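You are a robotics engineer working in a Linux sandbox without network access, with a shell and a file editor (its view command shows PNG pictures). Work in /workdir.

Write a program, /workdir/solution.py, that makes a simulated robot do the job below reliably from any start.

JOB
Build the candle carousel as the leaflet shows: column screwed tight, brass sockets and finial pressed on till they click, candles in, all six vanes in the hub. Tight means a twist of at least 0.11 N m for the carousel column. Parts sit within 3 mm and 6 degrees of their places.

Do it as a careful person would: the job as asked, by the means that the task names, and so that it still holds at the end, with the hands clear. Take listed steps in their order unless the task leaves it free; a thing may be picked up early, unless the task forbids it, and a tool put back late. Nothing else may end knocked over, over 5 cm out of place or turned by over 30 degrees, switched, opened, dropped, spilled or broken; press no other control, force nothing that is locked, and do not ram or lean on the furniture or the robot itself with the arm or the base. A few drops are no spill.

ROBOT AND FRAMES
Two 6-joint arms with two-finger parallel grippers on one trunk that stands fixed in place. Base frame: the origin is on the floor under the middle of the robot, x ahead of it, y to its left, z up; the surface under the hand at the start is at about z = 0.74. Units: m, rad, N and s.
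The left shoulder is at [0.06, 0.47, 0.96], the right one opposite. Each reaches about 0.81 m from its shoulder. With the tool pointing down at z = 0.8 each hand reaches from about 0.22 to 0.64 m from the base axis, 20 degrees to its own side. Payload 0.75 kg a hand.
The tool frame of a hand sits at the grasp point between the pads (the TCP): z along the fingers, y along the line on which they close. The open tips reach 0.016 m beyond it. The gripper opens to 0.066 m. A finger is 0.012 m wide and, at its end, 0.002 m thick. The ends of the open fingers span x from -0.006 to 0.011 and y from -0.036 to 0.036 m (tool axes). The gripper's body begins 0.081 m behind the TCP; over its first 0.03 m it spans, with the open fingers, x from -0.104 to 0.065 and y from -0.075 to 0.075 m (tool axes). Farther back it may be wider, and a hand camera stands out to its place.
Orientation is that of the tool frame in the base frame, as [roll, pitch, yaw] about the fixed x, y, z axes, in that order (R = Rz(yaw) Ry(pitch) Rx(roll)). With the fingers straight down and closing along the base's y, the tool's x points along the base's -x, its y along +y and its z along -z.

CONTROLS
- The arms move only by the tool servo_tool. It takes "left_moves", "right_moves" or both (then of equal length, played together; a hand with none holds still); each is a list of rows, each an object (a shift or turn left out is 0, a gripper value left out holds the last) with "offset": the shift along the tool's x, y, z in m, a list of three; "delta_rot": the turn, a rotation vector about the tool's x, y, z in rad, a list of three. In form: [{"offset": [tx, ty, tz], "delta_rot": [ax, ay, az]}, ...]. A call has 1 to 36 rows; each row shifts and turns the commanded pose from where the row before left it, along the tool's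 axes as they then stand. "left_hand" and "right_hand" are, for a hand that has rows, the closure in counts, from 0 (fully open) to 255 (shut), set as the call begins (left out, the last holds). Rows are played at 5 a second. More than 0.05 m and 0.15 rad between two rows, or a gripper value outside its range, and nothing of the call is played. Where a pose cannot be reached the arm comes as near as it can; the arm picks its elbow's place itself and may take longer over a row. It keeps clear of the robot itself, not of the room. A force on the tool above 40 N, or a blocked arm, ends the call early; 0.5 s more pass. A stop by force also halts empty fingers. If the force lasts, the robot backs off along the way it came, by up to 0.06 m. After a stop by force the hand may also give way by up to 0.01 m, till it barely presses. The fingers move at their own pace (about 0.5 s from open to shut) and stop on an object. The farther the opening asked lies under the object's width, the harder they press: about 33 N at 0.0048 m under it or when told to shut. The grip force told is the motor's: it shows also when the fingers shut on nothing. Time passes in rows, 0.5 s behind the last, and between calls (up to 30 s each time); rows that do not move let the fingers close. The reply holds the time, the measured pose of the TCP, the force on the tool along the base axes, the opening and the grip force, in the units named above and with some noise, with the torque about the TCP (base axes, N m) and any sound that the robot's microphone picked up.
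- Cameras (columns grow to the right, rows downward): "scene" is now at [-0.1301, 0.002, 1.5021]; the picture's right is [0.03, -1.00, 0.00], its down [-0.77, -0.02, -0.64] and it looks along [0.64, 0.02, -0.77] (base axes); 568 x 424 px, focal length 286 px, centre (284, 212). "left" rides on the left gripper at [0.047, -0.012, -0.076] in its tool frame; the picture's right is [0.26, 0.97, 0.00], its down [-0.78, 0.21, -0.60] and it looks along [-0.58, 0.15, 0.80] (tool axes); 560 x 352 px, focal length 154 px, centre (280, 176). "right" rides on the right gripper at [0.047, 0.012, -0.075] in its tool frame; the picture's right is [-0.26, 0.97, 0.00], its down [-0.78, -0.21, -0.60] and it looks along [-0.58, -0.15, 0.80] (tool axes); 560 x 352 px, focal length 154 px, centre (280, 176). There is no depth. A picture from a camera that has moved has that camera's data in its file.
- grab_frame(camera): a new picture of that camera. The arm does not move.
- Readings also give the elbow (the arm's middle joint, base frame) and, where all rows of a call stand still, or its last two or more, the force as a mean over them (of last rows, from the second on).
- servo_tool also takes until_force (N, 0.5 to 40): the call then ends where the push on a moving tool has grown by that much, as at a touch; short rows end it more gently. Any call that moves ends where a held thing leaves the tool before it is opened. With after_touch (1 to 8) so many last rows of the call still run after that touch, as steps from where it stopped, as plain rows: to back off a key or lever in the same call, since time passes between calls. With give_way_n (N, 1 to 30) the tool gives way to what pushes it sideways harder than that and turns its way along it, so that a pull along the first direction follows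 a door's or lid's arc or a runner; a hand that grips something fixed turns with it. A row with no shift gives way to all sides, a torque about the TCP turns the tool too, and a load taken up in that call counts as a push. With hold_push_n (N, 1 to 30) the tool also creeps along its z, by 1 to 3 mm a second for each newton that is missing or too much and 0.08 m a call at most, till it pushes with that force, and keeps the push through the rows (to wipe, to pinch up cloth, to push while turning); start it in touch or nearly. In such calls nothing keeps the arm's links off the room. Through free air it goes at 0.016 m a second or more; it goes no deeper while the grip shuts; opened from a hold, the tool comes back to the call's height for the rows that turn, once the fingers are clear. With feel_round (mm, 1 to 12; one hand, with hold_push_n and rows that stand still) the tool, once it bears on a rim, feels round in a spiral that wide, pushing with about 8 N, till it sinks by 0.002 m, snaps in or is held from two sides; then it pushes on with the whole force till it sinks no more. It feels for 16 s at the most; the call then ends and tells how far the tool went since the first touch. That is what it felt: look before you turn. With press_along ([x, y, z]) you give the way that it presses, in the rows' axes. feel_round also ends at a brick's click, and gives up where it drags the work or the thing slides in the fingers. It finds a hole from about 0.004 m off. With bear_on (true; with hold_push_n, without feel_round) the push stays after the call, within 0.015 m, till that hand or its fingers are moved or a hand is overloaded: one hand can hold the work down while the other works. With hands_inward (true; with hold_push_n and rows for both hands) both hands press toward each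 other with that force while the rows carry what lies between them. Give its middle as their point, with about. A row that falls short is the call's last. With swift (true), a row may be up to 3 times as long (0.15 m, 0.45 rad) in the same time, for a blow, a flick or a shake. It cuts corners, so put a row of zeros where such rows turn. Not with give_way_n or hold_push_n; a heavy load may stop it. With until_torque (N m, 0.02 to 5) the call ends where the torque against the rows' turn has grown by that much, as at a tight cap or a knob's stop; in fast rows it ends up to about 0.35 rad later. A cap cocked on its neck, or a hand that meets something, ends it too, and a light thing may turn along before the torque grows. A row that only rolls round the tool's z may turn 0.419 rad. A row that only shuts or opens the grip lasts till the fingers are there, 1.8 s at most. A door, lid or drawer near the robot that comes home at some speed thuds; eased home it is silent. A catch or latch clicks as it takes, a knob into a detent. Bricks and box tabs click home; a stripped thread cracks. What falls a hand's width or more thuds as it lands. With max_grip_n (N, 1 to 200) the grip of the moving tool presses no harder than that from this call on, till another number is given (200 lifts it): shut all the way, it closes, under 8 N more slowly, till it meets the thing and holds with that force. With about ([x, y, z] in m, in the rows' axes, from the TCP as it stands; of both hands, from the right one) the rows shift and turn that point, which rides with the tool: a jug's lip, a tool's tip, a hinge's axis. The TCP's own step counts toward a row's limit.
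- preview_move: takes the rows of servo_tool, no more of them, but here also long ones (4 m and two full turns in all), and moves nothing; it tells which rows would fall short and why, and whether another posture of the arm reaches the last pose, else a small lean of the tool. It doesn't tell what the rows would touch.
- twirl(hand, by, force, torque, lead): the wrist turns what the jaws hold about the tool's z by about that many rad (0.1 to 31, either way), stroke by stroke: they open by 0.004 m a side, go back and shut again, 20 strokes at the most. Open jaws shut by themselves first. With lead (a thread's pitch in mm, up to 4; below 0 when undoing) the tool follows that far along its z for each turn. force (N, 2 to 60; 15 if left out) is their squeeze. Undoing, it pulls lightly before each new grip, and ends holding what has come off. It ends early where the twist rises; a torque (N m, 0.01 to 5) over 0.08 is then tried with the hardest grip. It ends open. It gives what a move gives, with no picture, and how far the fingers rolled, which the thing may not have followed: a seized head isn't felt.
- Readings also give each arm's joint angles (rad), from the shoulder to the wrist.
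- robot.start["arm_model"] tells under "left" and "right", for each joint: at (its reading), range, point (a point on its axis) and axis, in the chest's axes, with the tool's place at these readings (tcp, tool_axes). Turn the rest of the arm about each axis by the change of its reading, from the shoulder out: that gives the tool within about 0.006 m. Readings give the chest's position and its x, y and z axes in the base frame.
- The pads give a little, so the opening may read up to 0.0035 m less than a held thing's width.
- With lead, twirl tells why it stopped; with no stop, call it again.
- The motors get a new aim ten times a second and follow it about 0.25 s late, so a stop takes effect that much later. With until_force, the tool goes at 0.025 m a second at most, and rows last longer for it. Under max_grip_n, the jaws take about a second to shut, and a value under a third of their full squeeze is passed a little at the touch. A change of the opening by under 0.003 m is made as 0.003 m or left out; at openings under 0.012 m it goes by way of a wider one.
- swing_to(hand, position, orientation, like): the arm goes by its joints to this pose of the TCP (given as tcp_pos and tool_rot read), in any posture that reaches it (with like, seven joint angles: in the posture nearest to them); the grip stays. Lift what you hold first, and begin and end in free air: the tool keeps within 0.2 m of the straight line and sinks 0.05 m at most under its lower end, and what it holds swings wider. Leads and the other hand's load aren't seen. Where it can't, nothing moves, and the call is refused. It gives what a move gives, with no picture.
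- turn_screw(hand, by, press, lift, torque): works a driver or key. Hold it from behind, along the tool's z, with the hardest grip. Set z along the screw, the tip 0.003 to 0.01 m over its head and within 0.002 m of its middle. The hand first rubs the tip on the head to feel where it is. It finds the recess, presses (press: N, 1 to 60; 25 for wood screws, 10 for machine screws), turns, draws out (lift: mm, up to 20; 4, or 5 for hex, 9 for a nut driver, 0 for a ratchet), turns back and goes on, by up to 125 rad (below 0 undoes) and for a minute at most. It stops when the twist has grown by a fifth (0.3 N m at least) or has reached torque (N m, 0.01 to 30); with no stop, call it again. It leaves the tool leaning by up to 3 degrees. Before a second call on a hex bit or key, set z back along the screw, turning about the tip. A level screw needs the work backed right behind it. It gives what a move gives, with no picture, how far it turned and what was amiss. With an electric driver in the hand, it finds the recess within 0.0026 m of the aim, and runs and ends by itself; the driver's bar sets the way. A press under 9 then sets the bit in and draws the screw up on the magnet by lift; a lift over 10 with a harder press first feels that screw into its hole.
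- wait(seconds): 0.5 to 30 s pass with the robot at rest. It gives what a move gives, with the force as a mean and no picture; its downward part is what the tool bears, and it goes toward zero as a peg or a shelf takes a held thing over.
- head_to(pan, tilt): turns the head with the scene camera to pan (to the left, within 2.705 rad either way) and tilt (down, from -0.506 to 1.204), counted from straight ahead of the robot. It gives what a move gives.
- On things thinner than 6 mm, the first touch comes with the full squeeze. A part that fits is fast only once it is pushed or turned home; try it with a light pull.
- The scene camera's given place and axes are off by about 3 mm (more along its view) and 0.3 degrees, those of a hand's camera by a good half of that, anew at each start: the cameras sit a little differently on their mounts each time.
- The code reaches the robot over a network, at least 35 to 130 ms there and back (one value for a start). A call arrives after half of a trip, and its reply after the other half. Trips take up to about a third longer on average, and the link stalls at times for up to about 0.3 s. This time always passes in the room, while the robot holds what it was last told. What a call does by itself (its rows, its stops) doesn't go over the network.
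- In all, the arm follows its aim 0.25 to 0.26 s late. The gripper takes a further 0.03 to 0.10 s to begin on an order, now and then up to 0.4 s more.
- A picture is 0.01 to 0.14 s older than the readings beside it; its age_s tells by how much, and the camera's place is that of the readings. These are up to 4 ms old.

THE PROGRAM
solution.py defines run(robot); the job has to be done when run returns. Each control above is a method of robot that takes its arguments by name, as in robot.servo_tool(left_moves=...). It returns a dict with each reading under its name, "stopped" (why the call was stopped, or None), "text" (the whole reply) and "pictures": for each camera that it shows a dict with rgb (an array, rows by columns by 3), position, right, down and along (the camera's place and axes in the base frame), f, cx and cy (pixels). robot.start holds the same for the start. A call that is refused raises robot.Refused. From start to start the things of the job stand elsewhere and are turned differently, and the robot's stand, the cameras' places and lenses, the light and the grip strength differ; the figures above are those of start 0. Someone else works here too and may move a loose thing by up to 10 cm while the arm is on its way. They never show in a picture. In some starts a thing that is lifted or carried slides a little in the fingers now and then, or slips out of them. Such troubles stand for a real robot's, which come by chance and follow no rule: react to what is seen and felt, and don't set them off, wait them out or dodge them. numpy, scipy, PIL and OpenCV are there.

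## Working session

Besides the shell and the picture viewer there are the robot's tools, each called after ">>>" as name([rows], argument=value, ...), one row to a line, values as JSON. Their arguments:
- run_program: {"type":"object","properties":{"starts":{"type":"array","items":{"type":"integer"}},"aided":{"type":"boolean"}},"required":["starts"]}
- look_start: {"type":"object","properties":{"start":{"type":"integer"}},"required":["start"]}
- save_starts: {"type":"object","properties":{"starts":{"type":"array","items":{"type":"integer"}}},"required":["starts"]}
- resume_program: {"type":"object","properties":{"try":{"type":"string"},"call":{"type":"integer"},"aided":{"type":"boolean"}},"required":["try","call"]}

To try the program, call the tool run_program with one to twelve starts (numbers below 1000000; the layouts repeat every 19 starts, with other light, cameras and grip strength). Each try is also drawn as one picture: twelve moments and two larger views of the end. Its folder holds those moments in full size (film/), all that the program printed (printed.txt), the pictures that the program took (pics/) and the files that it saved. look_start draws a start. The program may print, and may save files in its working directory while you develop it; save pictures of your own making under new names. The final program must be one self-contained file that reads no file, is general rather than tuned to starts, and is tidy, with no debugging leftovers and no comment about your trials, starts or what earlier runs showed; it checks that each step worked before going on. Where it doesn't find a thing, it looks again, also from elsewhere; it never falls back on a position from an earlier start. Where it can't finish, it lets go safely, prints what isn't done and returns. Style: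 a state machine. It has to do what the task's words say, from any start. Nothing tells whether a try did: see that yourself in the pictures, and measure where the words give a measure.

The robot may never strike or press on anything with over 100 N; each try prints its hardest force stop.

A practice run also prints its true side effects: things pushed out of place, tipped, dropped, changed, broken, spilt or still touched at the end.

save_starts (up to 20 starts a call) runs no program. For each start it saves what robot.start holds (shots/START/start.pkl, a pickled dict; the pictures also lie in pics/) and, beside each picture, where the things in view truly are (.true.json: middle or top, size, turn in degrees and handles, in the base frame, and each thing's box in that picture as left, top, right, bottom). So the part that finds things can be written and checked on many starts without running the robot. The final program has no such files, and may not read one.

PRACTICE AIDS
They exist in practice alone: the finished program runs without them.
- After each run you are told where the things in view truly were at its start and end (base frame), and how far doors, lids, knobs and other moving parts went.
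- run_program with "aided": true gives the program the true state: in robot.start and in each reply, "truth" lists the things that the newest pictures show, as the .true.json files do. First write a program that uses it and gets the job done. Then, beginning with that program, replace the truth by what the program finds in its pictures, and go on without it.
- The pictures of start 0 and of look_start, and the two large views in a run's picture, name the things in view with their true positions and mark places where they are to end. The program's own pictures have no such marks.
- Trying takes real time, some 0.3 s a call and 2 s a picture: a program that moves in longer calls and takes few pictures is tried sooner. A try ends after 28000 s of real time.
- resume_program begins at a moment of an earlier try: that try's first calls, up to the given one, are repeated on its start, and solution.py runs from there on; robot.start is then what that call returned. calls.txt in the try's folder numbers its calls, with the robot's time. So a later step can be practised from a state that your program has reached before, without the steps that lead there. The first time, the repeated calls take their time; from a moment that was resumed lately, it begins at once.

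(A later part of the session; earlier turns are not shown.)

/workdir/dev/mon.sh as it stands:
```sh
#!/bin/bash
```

```bash
cd /workdir/dev; cat m1_kin.py m2_cal.py
```

```text
"""Builds the candle carousel: column, sockets, candles, hub, vanes, finial."""
import functools
import itertools

import cv2
import numpy as np
from scipy import ndimage
from scipy.spatial import ConvexHull
from scipy.spatial.transform import Rotation

# ---------------------------------------------------------------- geometry

EX, EY, EZ = np.eye(3)
HANDS = ('left', 'right')


def unit(v):
    v = np.asarray(v, float)
    return v / np.maximum(np.linalg.norm(v, axis=-1, keepdims=True), 1e-12)


def norm(v):
    return np.linalg.norm(v, axis=-1)


def wrap(angle, period=2 * np.pi):
    return (angle + period / 2) % period - period / 2


def turn(axis, angle):
    """Homogeneous turn about coordinate axis 0, 1 or 2; the angle may be an array."""
    angle = np.asarray(angle, float)
    T = np.zeros(angle.shape + (4, 4))
    i, j = (axis + 1) % 3, (axis + 2) % 3
    T[..., axis, axis] = T[..., 3, 3] = 1
    T[..., i, i] = T[..., j, j] = np.cos(angle)
    T[..., j, i] = np.sin(angle)
    T[..., i, j] = -np.sin(angle)
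    return T


def shift(x, y=None, z=None):
    p = np.asarray(x, float) if y is None else np.stack(np.broadcast_arrays(x, y, z), -1)
    T = np.zeros(p.shape[:-1] + (4, 4)) + np.eye(4)
    T[..., :3, 3] = p
    return T


def pose(position, rotvec=(0, 0, 0)):
    T = shift(position)
    T[..., :3, :3] = Rotation.from_rotvec(rotvec).as_matrix()
    return T


def rotvec(T):
    return Rotation.from_matrix(T[..., :3, :3]).as_rotvec()


def inv(T):
    out = np.zeros_like(T)
    out[..., :3, :3] = np.swapaxes(T[..., :3, :3], -1, -2)
    out[..., :3, 3] = -np.einsum('...ij,...j->...i', out[..., :3, :3], T[..., :3, 3])
    out[..., 3, 3] = 1
    return out


def apply(T, points):
    """Points (n, 3) or one point under one pose or a stack of poses."""
    points = np.asarray(points, float)
    if points.ndim == 1:
        return T[..., :3, :3] @ points + T[..., :3, 3]
    return points @ np.swapaxes(T[..., :3, :3], -1, -2) + T[..., None, :3, 3]


def turned(T, vector, centre=None):
    """T turned by a base-frame rotation vector about a point (its own origin by default)."""
    centre = T[:3, 3] if centre is None else np.asarray(centre)
    return pose(centre, vector) @ shift(-centre) @ T


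def arc(a, b):
    """The least rotation vector that takes direction a to direction b."""
    axis = np.cross(a, b)
    if norm(axis) < 1e-9 and np.dot(a, b) < 0:
        axis = np.cross(a, EX if abs(a[0]) < 0.9 else EY) * 1e-9
    return unit(axis) * np.arctan2(norm(axis), np.dot(a, b))


def angle_between(a, b):
    return np.arccos(np.clip(np.sum(unit(a) * unit(b), -1), -1, 1))


def blend(A, B, s):
    return pose(A[:3, 3] + s * (B[:3, 3] - A[:3, 3]), s * rotvec(B @ inv(A))) @ shift(-A[:3, 3]) @ A


def hand_pose(position, azimuth=0.0, lean=0.0, roll=0.0):
    """Fingers down, leaning to point toward the azimuth, the camera trailing when roll is 0."""
    return shift(position) @ turn(2, azimuth) @ turn(1, np.pi - np.asarray(lean)) @ turn(2, roll)


# -------------------------------------------------------------- kinematics

class Chain:
    """One arm's links, with the errors of its readings (joint zeros, sag, camera seat)."""

    UPPER = np.array([0.05955, 0.0, 0.3])
    FORE, HAND = 0.3, 0.2
    LOW = np.array([-3.0, -1.75, 0.30, -2.98, -1.78, -2.98])
    HIGH = np.array([3.0, 1.20, 2.95, 2.98, 2.14, 2.98])
    SPREAD = np.array([.03, .03, .03, .08, .05, .05] + [.002] * 3 + [.004] * 3 + [.008] * 3)

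    def __init__(self, hand, start):
        self.side = 1 if hand == 'right' else -1
        self.shoulder = np.array(start['chest position']) + start['arm_model'][hand]['point'][1]
        self.seat = inv(read_pose(start, hand)) @ camera_pose(start['pictures'][hand])
        self.error = np.zeros(len(self.SPREAD))

    def frames(self, q):
        """Elbow, wrist and tool frames for joint angles (..., 6)."""
        q = np.moveaxis(np.asarray(q, float), -1, 0)
        s = self.side
        elbow = shift(self.shoulder) @ turn(2, s * q[0]) @ turn(1, q[1]) @ shift(self.UPPER)
        wrist = elbow @ turn(1, q[2] - np.pi / 2) @ shift(self.FORE, 0, 0) @ turn(0, s * q[3])
        tool = wrist @ turn(1, q[4]) @ turn(0, s * q[5]) @ turn(1, np.pi / 2) @ shift(0, 0, self.HAND)
        return elbow, wrist, tool

    def forward(self, q):
        return self.frames(q)[2]

    def inverse(self, T, flip=1):
        """Joint angles with the wrist bent the way that flip says; NaN out of reach."""
        d = T[..., :3, 3] - self.HAND * T[..., :3, 2] - self.shoulder
        azimuth, upper = np.arctan2(d[..., 1], d[..., 0]), norm(self.UPPER)
        crank = np.arctan2(self.UPPER[0], self.UPPER[2])
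        c = (norm(d) ** 2 - upper ** 2 - self.FORE ** 2) / (2 * upper * self.FORE)
        bend = np.arccos(np.where(abs(c) <= 1, c, np.nan))
        lift = np.arctan2(norm(d[..., :2]), d[..., 2]) \
            - np.arctan2(self.FORE * np.sin(bend), upper + self.FORE * np.cos(bend))
        M = inv(turn(2, azimuth) @ turn(1, lift + bend - np.pi / 2)) @ T @ turn(1, -np.pi / 2)
        pitch = flip * np.arccos(np.clip(M[..., 0, 0], -1, 1))
        twist = np.arctan2(flip * M[..., 1, 0], -flip * M[..., 2, 0])
        N = inv(turn(0, twist) @ turn(1, pitch)) @ M
        roll = np.arctan2(N[..., 2, 1], N[..., 1, 1])
        s = self.side
        return np.stack([s * azimuth, lift - crank, bend + crank, s * twist, pitch, s * roll], -1)

    def inverse_near(self, T, q):
        options = np.stack([self.inverse(T, 1), self.inverse(T, -1)])
        options[..., [3, 5]] = q[[3, 5]] + wrap(options[..., [3, 5]] - q[[3, 5]])
        return options[int(abs(options[1, 3] - q[3]) < abs(options[0, 3] - q[3]))]

    def offsets(self, q, error=None):
        """True joint angles less their readings."""
        e = self.error if error is None else error
        q = np.asarray(q, float)
        fore = np.sin(q[..., 1] + q[..., 2])
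        hand = np.sin(q[..., 1] + q[..., 2]) * np.cos(q[..., 4]) \
            + np.cos(q[..., 1] + q[..., 2]) * np.sin(q[..., 4]) * np.cos(q[..., 3])
        out = np.zeros(q.shape) + e[:6]
        out[..., 1] += e[12] * (np.sin(q[..., 1] + 0.2) + fore - 1.5)
        out[..., 2] += e[13] * (fore + 0.4 * hand - 1.1)
        out[..., 4] += e[14] * hand
        return out

    def correction(self, q, error=None):
        """Takes a pose as it is read at joint readings q to the true one."""
        return self.forward(q + self.offsets(q, error)) @ inv(self.forward(q))

    def true_camera(self, T, q, error=None):
        e = self.error if error is None else error
        return self.correction(q, e) @ T @ pose(e[6:9], e[9:12])

    def allowed(self, q_true, margin=0.0):
        q = q_true - self.offsets(np.nan_to_num(q_true))
        return np.all((q >= self.LOW + margin) & (q <= self.HIGH - margin), -1)


def read_pose(reply, hand):
    return pose(reply[hand + '_tcp_pos'], Rotation.from_euler('xyz', reply[hand + '_tool_rot']).as_rotvec())


def read_joints(reply, hand):
    return np.array(reply[hand + '_joint angles'])[[0, 1, 3, 4, 5, 6]]


def camera_pose(picture):
    axes = np.array([picture['right'], picture['down'], picture['along']]).T
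    return pose(picture['position'], Rotation.from_matrix(axes).as_rotvec())


# ------------------------------------------------------------------- views

class View:
    """A picture with its camera's read pose, and the true pose once that is known."""

    def __init__(self, camera, picture, joints=None, opening=0.0):
        self.camera, self.joints, self.opening = camera, joints, opening
        self.rgb = np.ascontiguousarray(picture['rgb'])
        self.f, self.centre = picture['f'], np.array([picture['cx'], picture['cy']]) - 0.5
        self.read = camera_pose(picture)
        self.T = self.read
        self.near = np.full(self.rgb.shape[:2], np.inf, np.float32)
        self.cache = {}

    @property
    def eye(self):
        return self.T[:3, 3]

    def project(self, points):
        """Pixels and depths of base-frame points (..., 3)."""
        p = (np.asarray(points) - self.eye) @ self.T[:3, :3]
        return p[..., :2] / np.maximum(p[..., 2:], 1e-3) * self.f + self.centre, p[..., 2]

    def rays(self, pixels):
        p = (np.asarray(pixels, float) - self.centre) / self.f
        return np.concatenate([p, np.ones(p.shape[:-1] + (1,))], -1) @ self.T[:3, :3].T

    def on_level(self, pixels, z):
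        d = self.rays(pixels)
        return self.eye + d * ((z - self.eye[2]) / np.minimum(d[..., 2], -1e-6))[..., None]

    def sees(self, pixels, depth):
        h, w = self.near.shape
        u, v = np.rint(np.moveaxis(np.clip(pixels, -9, 9999), -1, 0)).astype(int)
        inside = (depth > 0.015) & (u >= 2) & (u < w - 2) & (v >= 2) & (v < h - 2)
        return inside & (depth < self.near[np.clip(v, 0, h - 1), np.clip(u, 0, w - 1)])


def sample(image, pixels):
    """Bilinear values of a float32 image at pixels (..., 2)."""
    flat = np.clip(pixels, -9, 9999).reshape(-1, 2).astype(np.float32)
    count = len(flat)
    if not count:
        return np.zeros(pixels.shape[:-1] + image.shape[2:], np.float32)
    grid = np.pad(flat, ((0, -count % 256), (0, 0))).reshape(-1, 256, 2)
    out = cv2.remap(image, grid, None, cv2.INTER_LINEAR, borderMode=cv2.BORDER_REPLICATE)
    return out.reshape((-1,) + image.shape[2:])[:count].reshape(pixels.shape[:-1] + image.shape[2:])


# ------------------------------------------------------------- calibration

def features(view):
    grey = cv2.cvtColor(view.rgb, cv2.COLOR_RGB2GRAY)
    grey = cv2.resize(grey, None, fx=1.5, fy=1.5, interpolation=cv2.INTER_CUBIC)
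    mask = cv2.erode(np.isinf(view.near).astype(np.uint8), np.ones((9, 9), np.uint8))
    mask = cv2.resize(mask, grey.shape[::-1], interpolation=cv2.INTER_NEAREST)
    keys, marks = cv2.SIFT_create(1200, contrastThreshold=0.012).detectAndCompute(grey, mask)
    if marks is None:
        return np.zeros((0, 2)), np.zeros((0, 128), np.float32)
    pixels = (np.array([k.pt for k in keys]) + 0.25) / 1.5 - 0.5
    return pixels, np.sqrt(marks / marks.sum(1, keepdims=True))


def feature_tracks(views):
    """Spots seen in several views, as rows of (view, track, u, v)."""
    found = [features(v) for v in views]
    first = np.cumsum([0] + [len(f[0]) for f in found])
    root = np.arange(first[-1])

    def find(k):
        while root[k] != k:
            root[k] = k = root[root[k]]
        return k

    for i, j in itertools.combinations(range(len(views)), 2):
        (pi, mi), (pj, mj) = found[i], found[j]
        if min(len(pi), len(pj)) < 20 or views[i].T[:3, 2] @ views[j].T[:3, 2] < 0.5:
            continue
        score = mi @ mj.T
        best, two = score.argmax(1), np.partition(score, -2, axis=1)[:, -2:]
        a = np.flatnonzero((1 - two[:, 1] < 0.6 * (1 - two[:, 0])) & (score.argmax(0)[best] == np.arange(len(best))))
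        b = best[a]
        if len(a) < 12:
            continue
        xi, xj = (pi[a] - views[i].centre) / views[i].f, (pj[b] - views[j].centre) / views[j].f
        _, good = cv2.findEssentialMat(xi, xj, np.eye(3), cv2.RANSAC, 0.999, 0.006)
        if good is not None and good.sum() >= 10:
            for k in np.flatnonzero(good):
                root[find(first[i] + a[k])] = find(first[j] + b[k])
    groups = {}
    for i, (pixels, _) in enumerate(found):
        for k, pixel in enumerate(pixels):
            groups.setdefault(find(first[i] + k), []).append((i, *pixel))
    tracks = [g for g in groups.values() if len({row[0] for row in g}) >= max(3, 0.9 * len(g))]
    return np.array([(i, n, u, v) for n, g in enumerate(tracks) for i, u, v in g]).reshape(-1, 4)


class Rig:
    """Both arms and the head camera, calibrated against each other on what they see."""

    HEAD_SPREAD = np.array([.003, .003, .005, .005, .005, .005])

    def __init__(self, start):
        self.chain = {hand: Chain(hand, start) for hand in HANDS}
        self.head_error = np.zeros(6)

    def true_camera(self, view, errors=None):
        errors = self.errors() if errors is None else errors
        n = len(Chain.SPREAD)
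        if view.camera == 'scene':
            return view.read @ pose(errors[-6:-3], errors[-3:])
        k = HANDS.index(view.camera)
        return self.chain[view.camera].true_camera(view.read, view.joints, errors[k * n:k * n + n])

    def errors(self):
        return np.concatenate([self.chain[hand].error for hand in HANDS] + [self.head_error])

    def calibrate(self, views):
        """Bundle adjustment of the reading errors. Returns the spots and how many fit per camera."""
        rows = feature_tracks(views)
        cam, spot, pixel = rows[:, 0].astype(int), rows[:, 1].astype(int), rows[:, 2:]
        f = np.array([v.f for v in views])[cam, None]
        slope = (pixel - np.array([v.centre for v in views])[cam]) / f
        spread = np.concatenate([Chain.SPREAD, Chain.SPREAD, self.HEAD_SPREAD])
        errors, count = self.errors(), spot.max() + 1
        weight = np.ones(len(cam))

        def per_spot(values):
            out = np.zeros((count,) + values.shape[1:])
            np.add.at(out, spot, values)
            return out

        for step in range(24):
            T = np.array([self.true_camera(v, errors) for v in views])
            if step % 4 == 0:
                moved = np.array([[self.true_camera(v, errors + 1e-5 * e) for e in np.eye(len(errors))] for v in views])
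                d_eye = (moved[..., :3, 3] - T[:, None, :3, 3]) / 1e-5
                d_turn = rotvec((moved @ inv(T)[:, None]).reshape(-1, 4, 4)).reshape(d_eye.shape) / 1e-5
            R, eye = T[cam, :3, :3], T[cam, :3, 3]
            if step < 12:
                ray = unit(np.einsum('nij,nj->ni', R, np.c_[slope, np.ones(len(cam))]))
                across = (np.eye(3) - ray[:, :, None] * ray[:, None, :]) * weight[:, None, None]
                normal = per_spot(across) + 1e-9 * np.eye(3)
                X = np.linalg.solve(normal, per_spot(across @ eye[..., None]))[..., 0]
                wide = np.linalg.eigvalsh(normal)[:, 0] > 0.004 * per_spot(weight)
            arm = X[spot] - eye
            local = np.einsum('nji,nj->ni', R, arm)
            depth = np.maximum(local[:, 2:], 0.02)
            miss = (local[:, :2] / depth - slope) * f
            scale = max(0.45, 12 * 0.75 ** step)
            weight = (wide[spot] & (local[:, 2] > 0.05)) / (1 + (norm(miss) / scale) ** 2) ** (1 if step < 14 else 1.5) + 1e-9
            J = np.concatenate([np.eye(2) + np.zeros((len(cam), 1, 1)), -(local[:, :2] / depth)[..., None]], 2)
            JX = (J * (f / depth)[..., None]) @ np.swapaxes(R, 1, 2)
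            JE = np.cross(JX, arm[:, None]) @ np.swapaxes(d_turn[cam], 1, 2) - JX @ np.swapaxes(d_eye[cam], 1, 2)
            w = (weight / (2 * scale) ** 2)[:, None, None]
            XT = np.swapaxes(JX, 1, 2) * w
            V = np.linalg.inv(per_spot(XT @ JX) + 10 * np.eye(3))
            W, g = per_spot(XT @ JE), per_spot(XT @ miss[..., None])
            flat, flat_w = JE.reshape(-1, len(errors)), (JE * w).reshape(-1, len(errors))
            H = flat_w.T @ flat - W.reshape(-1, len(errors)).T @ (V @ W).reshape(-1, len(errors)) + np.diag(spread ** -2)
            b = flat_w.T @ miss.ravel() - W.reshape(-1, len(errors)).T @ (V @ g).ravel() + errors / spread ** 2
            change = -np.linalg.solve(H, b)
            errors = errors + change
            X = X - (V @ (g + W @ change[:, None]))[..., 0]
        n = len(Chain.SPREAD)
        self.chain['left'].error, self.chain['right'].error, self.head_error = errors[:n], errors[n:2 * n], errors[2 * n:]
        for view in views:
            view.T = self.true_camera(view)
        fits = (norm(miss) < 0.8) & (weight > 1e-6)
        names = np.array([v.camera for v in views])[cam]
        self.residual = np.median(norm(miss)[weight > 1e-6])
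        return X[per_spot(fits * 1.0) >= 3], {c: int(fits[names == c].sum()) for c in HANDS + ('scene',)}
```

```bash
cd /workdir/dev; pkill -f mon.sh; cat m3_shape.py m4_world.py m5_parts.py
```

```text
# ------------------------------------------------------------------ shapes

def ring(radius, z, count=32, centre=(0.0, 0.0), phase=0.0):
    a = phase + 2 * np.pi * np.arange(count) / count
    return np.c_[centre[0] + radius * np.cos(a), centre[1] + radius * np.sin(a), np.full(count, float(z))]


def lathe(*profile, **options):
    """Corners of a convex turned piece, from (radius, z) pairs."""
    return np.vstack([ring(r, z, **options) for r, z in profile])


def box(xs, ys, zs):
    return np.array(list(itertools.product(xs, ys, zs)), float)


def planes_of(corners):
    equations = ConvexHull(corners).equations
    return equations[np.unique(equations.round(5) + 0.0, axis=0, return_index=True)[1]]


def ray_spans(planes, eye, rays):
    """Where the rays eye + t * ray enter and leave a convex piece."""
    room = -(planes[:, :3] @ eye + planes[:, 3])
    rate = rays @ planes[:, :3].T
    t = room / np.where(abs(rate) < 1e-12, 1e-12, rate)
    return np.where(rate < -1e-12, t, -np.inf).max(-1), np.where(rate >= -1e-12, t, np.inf).min(-1)


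class Field:
    """Signed distance to a set of convex pieces (m), tabulated out to a reach."""

    def __init__(self, pieces, step, reach):
        corners = np.vstack(pieces)
        self.low, self.step = corners.min(0) - reach, step
        solid = np.zeros(np.ceil((np.ptp(corners, axis=0) + 2 * reach) / step).astype(int) + 1, bool)
        for piece in pieces:
            block = tuple(slice(int(a), int(b) + 2) for a, b in zip(*(np.array([piece.min(0), piece.max(0)]) - self.low) / step))
            cells = np.moveaxis(np.mgrid[block], 0, -1) * step + self.low
            inside = np.ones(cells.shape[:-1], bool)
            for plane in planes_of(piece):
                inside &= cells @ plane[:3] + plane[3] < 0.45 * step
            solid[block] |= inside
        table = ndimage.distance_transform_edt(~solid) - np.maximum(ndimage.distance_transform_edt(solid) - 1, 0)
        self.table = np.minimum(table * step, reach).astype(np.float32)

    def __call__(self, points):
        index = [np.clip(((points[..., k] - self.low[k]) / self.step + 0.5).astype(np.int32), 0, n - 1)
                 for k, n in enumerate(self.table.shape)]
        return self.table[tuple(index)]


def skin(pieces, spacing):
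    """Points spread over the surfaces of convex pieces."""
    points = []
    for piece in pieces:
        for a, b, c in piece[ConvexHull(piece).simplices]:
            n = int(max(norm(b - a), norm(c - a), norm(c - b)) / spacing * 1.5) + 1
            i, j = np.nonzero(np.add.outer(np.arange(n + 1), np.arange(n + 1)) <= n)
            points.append(a + np.outer(i / n, b - a) + np.outer(j / n, c - a))
    points = np.vstack(list(pieces) + points)
    return points[np.unique(np.rint(points / spacing), axis=0, return_index=True)[1]]


class Shape:
    """Convex pieces (material, corners in mm) and the rims of holes, sampled along their edges."""

    def __init__(self, pieces, rims=(), spacing=1.5):
        self.pieces = [np.asarray(corners) / 1000 for _, corners in pieces]
        self.materials = [material for material, _ in pieces]
        self.planes = [planes_of(p) for p in self.pieces]
        self.corners = np.vstack(self.pieces)
        self.middle = (self.corners.min(0) + self.corners.max(0)) / 2
        self.radius = norm(self.corners - self.middle).max()
        edges = []
        for k, piece in enumerate(self.pieces):
            hull = ConvexHull(piece)
            for i, j in zip(*np.nonzero(hull.neighbors > np.arange(len(hull.neighbors))[:, None])):
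                n1, n2 = hull.equations[i, :3], hull.equations[hull.neighbors[i, j], :3]
                if n1 @ n2 < 0.99995:
                    edges.append((*piece[np.delete(hull.simplices[i], j)], n1, n2, k))
        for loop, normal in rims:
            loop = np.asarray(loop) / 1000
            edges += [(a, b, normal, normal, -1) for a, b in zip(loop, np.roll(loop, -1, 0))]
        rows, due = [], 0.5
        for a, b, n1, n2, k in edges:
            due += norm(b - a) * 1000 / spacing
            count, due = int(due), due % 1
            rows += [(*(a + (b - a) * (i + 0.5) / count), *unit(b - a), *n1, *n2, k) for i in range(count)]
        rows = np.array(rows)
        self.points, self.tangents, self.n1, self.n2 = np.split(rows[:, :12], 4, axis=1)
        self.owner = rows[:, 12].astype(int)
        self.crease = (np.sum(self.n1 * self.n2, 1) < 0.8) | (self.owner < 0)
        self.skin = skin(self.pieces, 0.002 * spacing)

    def field(self):
        return Field(self.pieces, max(0.001, self.radius / 50), 0.03)

    def outline(self, eye):
        """Edge samples seen from the eye (shape's frame): indices, outward ways, outer or not."""
        sight = eye - self.points
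        front1, front2 = np.sum(self.n1 * sight, 1) > 0, np.sum(self.n2 * sight, 1) > 0
        index = np.flatnonzero((front1 != front2) | (self.crease & front1))
        outer = (front1 != front2)[index]
        out = unit(np.cross(self.tangents[index], sight[index]))
        out *= np.where(np.sum(out * (self.n1 + self.n2)[index], 1) < 0, -1, 1)[:, None]
        rays = self.points[index] + 1e-4 * out - eye
        slack = 4e-4 / norm(rays)
        seen = np.ones(len(index), bool)
        for k, planes in enumerate(self.planes):
            enter, leave = ray_spans(planes, eye, rays)
            hit = (enter < leave) & (leave > 0) & (self.owner[index] != k)
            seen &= ~(hit & (enter < 1 - slack))
            outer &= ~hit
        return index[seen], out[seen], outer[seen]

    def hides(self, T, eye, points):
        """Which base-frame points this shape at T hides from the eye."""
        back = inv(T)
        eye = apply(back, eye)
        rays = apply(back, points) - eye
        along = np.clip((rays @ (self.middle - eye)) / np.sum(rays * rays, -1), 0, 1)
        near = np.flatnonzero(norm(eye + rays * along[:, None] - self.middle) < self.radius)
        hidden = np.zeros(len(rays), bool)
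        for planes in self.planes if len(near) else ():
            enter, leave = ray_spans(planes, eye, rays[near])
            hidden[near] |= (enter < leave) & (leave > 0) & (enter < 1 - 6e-4 / norm(rays[near]))
        return hidden

    def depth_outside(self, points):
        """About how far points (shape's frame) lie outside it; below zero inside."""
        return np.min([(points @ p[:, :3].T + p[:, 3]).max(-1) for p in self.planes], 0)


# ------------------------------------------------------------ edge fitting

COLOUR_AXES = np.array([[0.3, 0.4, 0.3], [1.3, -1.3, 0.0], [0.6, 0.6, -1.2]], np.float32)


def smoothed(view, blur):
    if blur not in view.cache:
        view.cache[blur] = cv2.GaussianBlur(view.rgb.astype(np.float32) @ COLOUR_AXES.T, (0, 0), blur)
    return view.cache[blur]


def seen_edges(shape, T, view, others=(), most=160):
    """The shape's visible edge samples: places, pixels, pixel normals, weights and outer flags."""
    index, out, outer = shape.outline(apply(inv(T), view.eye))
    keep = np.unique(np.linspace(0, len(index) - 1, min(most, len(index))).astype(int))
    index, out, outer = index[keep], out[keep], outer[keep]
    X = apply(T, shape.points[index])
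    pixel, depth = view.project(X)
    along = view.project(X + 1e-4 * shape.tangents[index] @ T[:3, :3].T)[0] - pixel
    normal = unit(along[:, ::-1] * [1, -1])
    outward = view.project(X + 1e-4 * out @ T[:3, :3].T)[0] - pixel
    normal *= np.where(np.sum(normal * outward, 1) < 0, -1, 1)[:, None]
    good = view.sees(pixel, depth)
    for other, where in others:
        good &= ~other.hides(where, view.eye, X)
    weight = np.minimum(1, norm(along) * depth / (1e-4 * view.f)) * np.where(outer | (shape.owner[index] < 0), 1, 0.4)
    return X[good], pixel[good], normal[good], weight[good], outer[good]


def edge_strength(before, after):
    """Colour step between two samples, for the brightness there."""
    return norm(after - before) / (25 + 0.25 * (before[..., 0] + after[..., 0]))


def nearest_edges(view, pixel, normal, reach):
    """For each sample, the offset along its normal to the likeliest edge, and that edge's worth."""
    steps = np.arange(-np.ceil(2 * reach) - 3, np.ceil(2 * reach) + 3.5) / 2
    side = normal[:, None, ::-1] * [0.7, -0.7]
    line = pixel[:, None] + steps[:, None] * normal[:, None]
    image = smoothed(view, 0.6)
    profile = (sample(image, line + side) + sample(image, line - side)) / 2
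    slope = norm(profile[:, 3:] - profile[:, :-3])
    strength = edge_strength(profile[:, :-3], profile[:, 3:])[:, 1:-1]
    left, middle, right = slope[:, :-2], slope[:, 1:-1], slope[:, 2:]
    offset = steps[2:-3] + 0.25 + 0.25 * (left - right) / np.minimum(left - 2 * middle + right, -1e-6)
    worth = np.where((middle >= left) & (middle > right), strength ** 2 / (strength ** 2 + 0.22 ** 2), 0)
    best = np.arange(len(pixel)), (worth * np.exp(-(offset / reach) ** 2)).argmax(1)
    return np.clip(offset[best], -reach, reach), worth[best]


class Fit:
    """A pose with how well the pictures bear it out (0 to 1) and how much of it was seen."""

    def __init__(self, T, score, seen, information):
        self.T, self.score, self.seen, self.information = T, score, seen, information


def refine(shape, T, views, others=(), reach=(4, 3, 2, 1.5, 1.2), spread=(0.01, 0.2), stiffness=None):
    """Pull the shape's edges onto the pictures' edges. Poses move about the shape's middle;
    `stiffness` (6 x 6, base frame) or `spread` (m, rad) holds them to the first guess."""
    first = T
    if stiffness is None:
        stiffness = np.diag(np.repeat(spread, 3) ** -2.0)
    for step, width in enumerate(tuple(reach) + (reach[-1],)):
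        centre = apply(T, shape.middle)
        H, b, hit, total = np.zeros((6, 6)), np.zeros(6), 0.0, 1e-6
        for view in views:
            X, pixel, normal, weight, _ = seen_edges(shape, T, view, others)
            if len(X) < 4:
                continue
            offset, worth = nearest_edges(view, pixel, normal, width)
            depth = (X - view.eye) @ view.T[:3, 2]
            slope = (pixel - view.centre) / view.f
            push = (np.c_[normal, -np.sum(normal * slope, 1)] * (view.f / depth)[:, None]) @ view.T[:3, :3].T
            J = np.c_[push, np.cross(X - centre, push)]
            dense = min(1.0, np.ptp(pixel, axis=0).sum() * 2.0 / len(X))
            w = dense * weight * worth / (1 + (offset / (0.45 * width)) ** 2) / (0.8 * width) ** 2
            H += (J.T * w) @ J
            b += J.T @ (w * offset)
            hit += dense * np.sum(weight * worth * np.exp(-(offset / 0.9) ** 2))
            total += dense * weight.sum()
        if step == len(reach):
            return Fit(T, hit / total, total, H)
        away = np.r_[centre - apply(first, shape.middle), rotvec(T @ inv(first))]
        move = np.linalg.solve(H + stiffness, b - stiffness @ away)
        T = shift(move[:3]) @ turned(T, move[3:], centre)


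# --------------------------------------------------------------- clearance

def slabs(*layers):
    return np.vstack([box(xs, ys, (z,)) for z, xs, ys in layers])


class Gripper:
    """The hand's bulk in its tool frame; a finger is given from its tip's inner face outward."""

    TIP = np.array([0.003, 0.0, 0.016])
    WIDEST = 0.066
    FINGER = slabs((16, (-1.2, 7.2), (0, 1.8)), (-50, (-21, 27), (7, 10)), (-33, (-14, 17), (28,)),
                   (-44, (-14, 17), (35,)), (-78, (-16, 20), (9, 30))) / 1000
    BODY = [p / 1000 for p in (
        box((-20, 32), (-77, 77), (-102, -77)),
        slabs((-72, (46, 58), (-24, 24)), (-82, (30, 66), (-24, 24)), (-94, (30, 58), (-24, 24))),
        slabs((-94, (-102, -92), (-25, 25)), (-120, (-113, -40), (-25, 25)), (-140, (-80, -40), (-25, 25))),
        box((-42, 20), (-27, 27), (-135, -86)), lathe((43, -135), (43, -225), count=12))]
    FOREARM = 0.04

    def __init__(self):
        self.finger, self.body = Field([self.FINGER], 0.001, 0.03), Field(self.BODY, 0.003, 0.04)
        self.finger_planes = planes_of(self.FINGER)
        self.bulk = np.vstack(self.BODY)

    def fingers(self, opening):
        return [(self.FINGER + [0, opening / 2, 0]) * [1, side, 1] for side in (-1, 1)]

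    def finger_gap(self, local, opening):
        return self.finger(np.stack([local[..., 0], abs(local[..., 1]) - opening / 2, local[..., 2]], -1))

    def finger_depths(self, view, seat):
        """For each pixel of a hand camera, the depth at which a finger hides what lies beyond."""
        height, width = view.rgb.shape[:2]
        pixels = np.stack(np.meshgrid(np.arange(0.5, width, 2), np.arange(0.5, height, 2)), -1)
        rays = np.dstack([(pixels - view.centre) / view.f, np.ones(pixels.shape[:2])]) @ seat[:3, :3].T
        depth = np.full(pixels.shape[:2], np.inf, np.float32)
        for side in (-1, 1):
            mirror = np.array([1, side, 1])
            enter, leave = ray_spans(self.finger_planes, seat[:3, 3] * mirror - [0, view.opening / 2, 0], rays * mirror)
            depth = np.where((enter < leave) & (leave > 0), np.minimum(depth, enter), depth)
        depth[-12:] = 0
        return cv2.resize(ndimage.minimum_filter(depth, 3).astype(np.float32), (width, height), interpolation=cv2.INTER_NEAREST)

# ------------------------------------------------------------------- parts

def vane_blade():
    outline = [(36.3, 7.6), (92.5, 18.7), (99.3, 15.85), (103.7, 9.35)]
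    flat = np.array([(x, side * y, z) for x, y in outline for side in (-1, 1) for z in (-1.45, 1.45)])
    return apply(shift(0, 0, 5.9) @ turn(0, np.radians(28.5)), flat)


TABLE_HEIGHT, MAT_THICKNESS, MAT_HALF = 0.74, 0.010, np.array([0.16, 0.39])
PIN_PLACES = [pose((0.062 * np.cos(a), 0.062 * np.sin(a), 0.018)) for a in np.pi / 4 + np.arange(4) * np.pi / 2]
VANE_PLACES = [turn(2, a) @ shift(0.01635, 0, 0.02) for a in np.arange(6) * np.pi / 3]
DROOP = turn(1, np.radians(3))
RACK_PLACES = {'vane': [shift(x, y, 0.0145) @ DROOP for x in (-0.135, 0.02) for y in (0.17, 0.245, 0.32)],
               'candle': [shift(x, -0.33, 0.0) for x in (-0.105, -0.035, 0.035, 0.105)]}
SQUARE = np.array([[1, 1, 0], [-1, 1, 0], [-1, -1, 0], [1, -1, 0]])

SHAPES = {
    'foot': Shape([('dark', lathe((85, 0), (85, 13.6), (80.8, 18), count=72)),
                   ('brass', lathe((3.9, 18), (3.9, 28.5), (2.8, 29.7), count=12))]
                  + [('brass', lathe((2.8, 18), (3.0, 23), (2.0, 24.2), count=12, centre=1000 * T[:2, 3]))
                     for T in PIN_PLACES], spacing=2.5),
    'column': Shape([('wood', lathe((15, 0), (15, 14), (11, 20))), ('wood', lathe((11, 20), (11, 95))),
                     ('wood', lathe((11, 95), (13.7, 102), (9, 110))), ('wood', lathe((9, 110), (9, 138))),
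                     ('brass', lathe((8, 138), (8, 140))), (None, lathe((2.25, 140), (2.25, 179), (1, 180.3), count=12))],
                    [(ring(4, 0, 16), -EZ)], 2.0),
    'socket': Shape([('brass', lathe((9, 0), (9, 8))), ('brass', lathe((9, 7), (15, 9.3), (15, 10.3))),
                     ('brass', lathe((9.85, 10.3), (9.85, 24.9)))],
                    [(ring(6.8, 24.9), EZ), (ring(3.1, 0, 16), -EZ)], 1.0),
    'candle': Shape([('red', lathe((6.5, 0), (6.5, 61), (1.8, 71), count=24)), (None, lathe((0.9, 71), (0.9, 79), count=6))]),
    'hub': Shape([('dark', lathe((27.55, 0), (27.55, 20), count=6, phase=np.pi / 6))],
                 [(apply(T, SQUARE * 0.0039) * 1000, EZ) for T in VANE_PLACES] + [(ring(2.2, 20, 16), EZ)], 1.2),
    'vane': Shape([('wood', box((-4.4, 39.7), (-4.9, 4.9), (0, 11.5))), ('wood', box((-4, 4), (-4, 4), (-13, 0))),
                   ('cream', vane_blade())]),
    'finial': Shape([('brass', lathe((7.6, 0), (7.6, 15.3), (6.15, 19), (2.35, 24), (0.4, 26)))],
                    [(ring(3.2, 0, 16), -EZ)], 1.0),
    'mat': Shape([('green', box((-160, 160), (-390, 390), (-10, 0)))], spacing=8),
    'racks': Shape([('wood', box((x - 12.5, x + 12.5), (157.5, 332.5), (0, 14))) for x in (-135, 20)]
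                   + [('wood', box((-125, 125), (-349, -311), (0, 16))), ('wood', lathe((3, 0), (3, 10), count=8, centre=(108, -151)))],
                   spacing=2.5),
    'leaflet': Shape([('cream', slabs((0, (0, 150), (-210, 210)), (260, (150,), (-210, 210))))], spacing=6),
    'other kit': Shape([(None, box((72, 300), (430, 750), (-10, 0))), (None, box((130, 300), (445, 750), (0, 130)))], spacing=7),
    'trunk': Shape([(None, box((145, 175), (-700, 700), (760, 840)))], spacing=10),
}


class Thing:
    """A part or fixture, loose at a pose or riding at a place on its host."""

    def __init__(self, kind, place, host=None):
        self.kind, self.shape, self.place, self.host = kind, SHAPES[kind], place, host

    @property
    def T(self):
        return self.place if self.host is None else self.host.T @ self.place

    @property
    def middle(self):
        return apply(self.T, self.shape.middle)


class Space:
    """The room around the things, as they stand at one moment."""

    def __init__(self, gripper, mat, things):
        self.gripper, self.mat = gripper, mat.T
        points = [apply(mat.T, mat.shape.points)] + [apply(t.T, t.shape.skin) for t in things if t is not mat]
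        self.points = np.vstack(points).astype(np.float32)
        self.tall = self.points[self.points[:, 2] > self.mat[2, 3] + 0.06]

    def heights(self, points):
        """How high points lie over the mat or the table."""
        local = apply(inv(self.mat), points)
        return local[..., 2] + MAT_THICKNESS * np.any(abs(local[..., :2]) > MAT_HALF, -1)

    def part_gap(self, shape, T):
        near = self.points[norm(self.points - apply(T, shape.middle).astype(np.float32)) < shape.radius + 0.03]
        return shape.field(apply(inv(T), near)).min(initial=0.03)

    def gaps(self, chain, postures, opening, load=None):
        """The least clearance of the arm, and of a load (shape, pose in the tool), at each posture."""
        outline = np.vstack(self.gripper.fingers(opening))
        for elbow, wrist, tool in zip(*chain.frames(postures)):
            local = (self.points - tool[:3, 3].astype(np.float32)) @ tool[:3, :3].astype(np.float32)
            local = local[(abs(local[:, 0] + 0.02) < 0.13) & (abs(local[:, 1]) < 0.11) & (abs(local[:, 2] + 0.1) < 0.16)]
            link = wrist[:3, 3] - elbow[:3, 3]
            along = np.clip((self.tall - elbow[:3, 3]) @ link / (link @ link), 0, 1)
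            gap = min(self.gripper.finger_gap(local, opening).min(initial=0.03),
                      self.gripper.body(local).min(initial=0.04) - 0.004,
                      norm(self.tall - elbow[:3, 3] - along[:, None] * link).min(initial=1) - Gripper.FOREARM - 0.01,
                      self.heights(apply(tool, outline)).min() + 0.002,
                      self.heights(apply(tool, self.gripper.bulk)).min() - 0.004)
            if load is not None:
                shape, T = load[0], tool @ load[1]
                gap = min(gap, self.part_gap(shape, T), self.heights(apply(T, shape.corners)).min())
            yield gap
```

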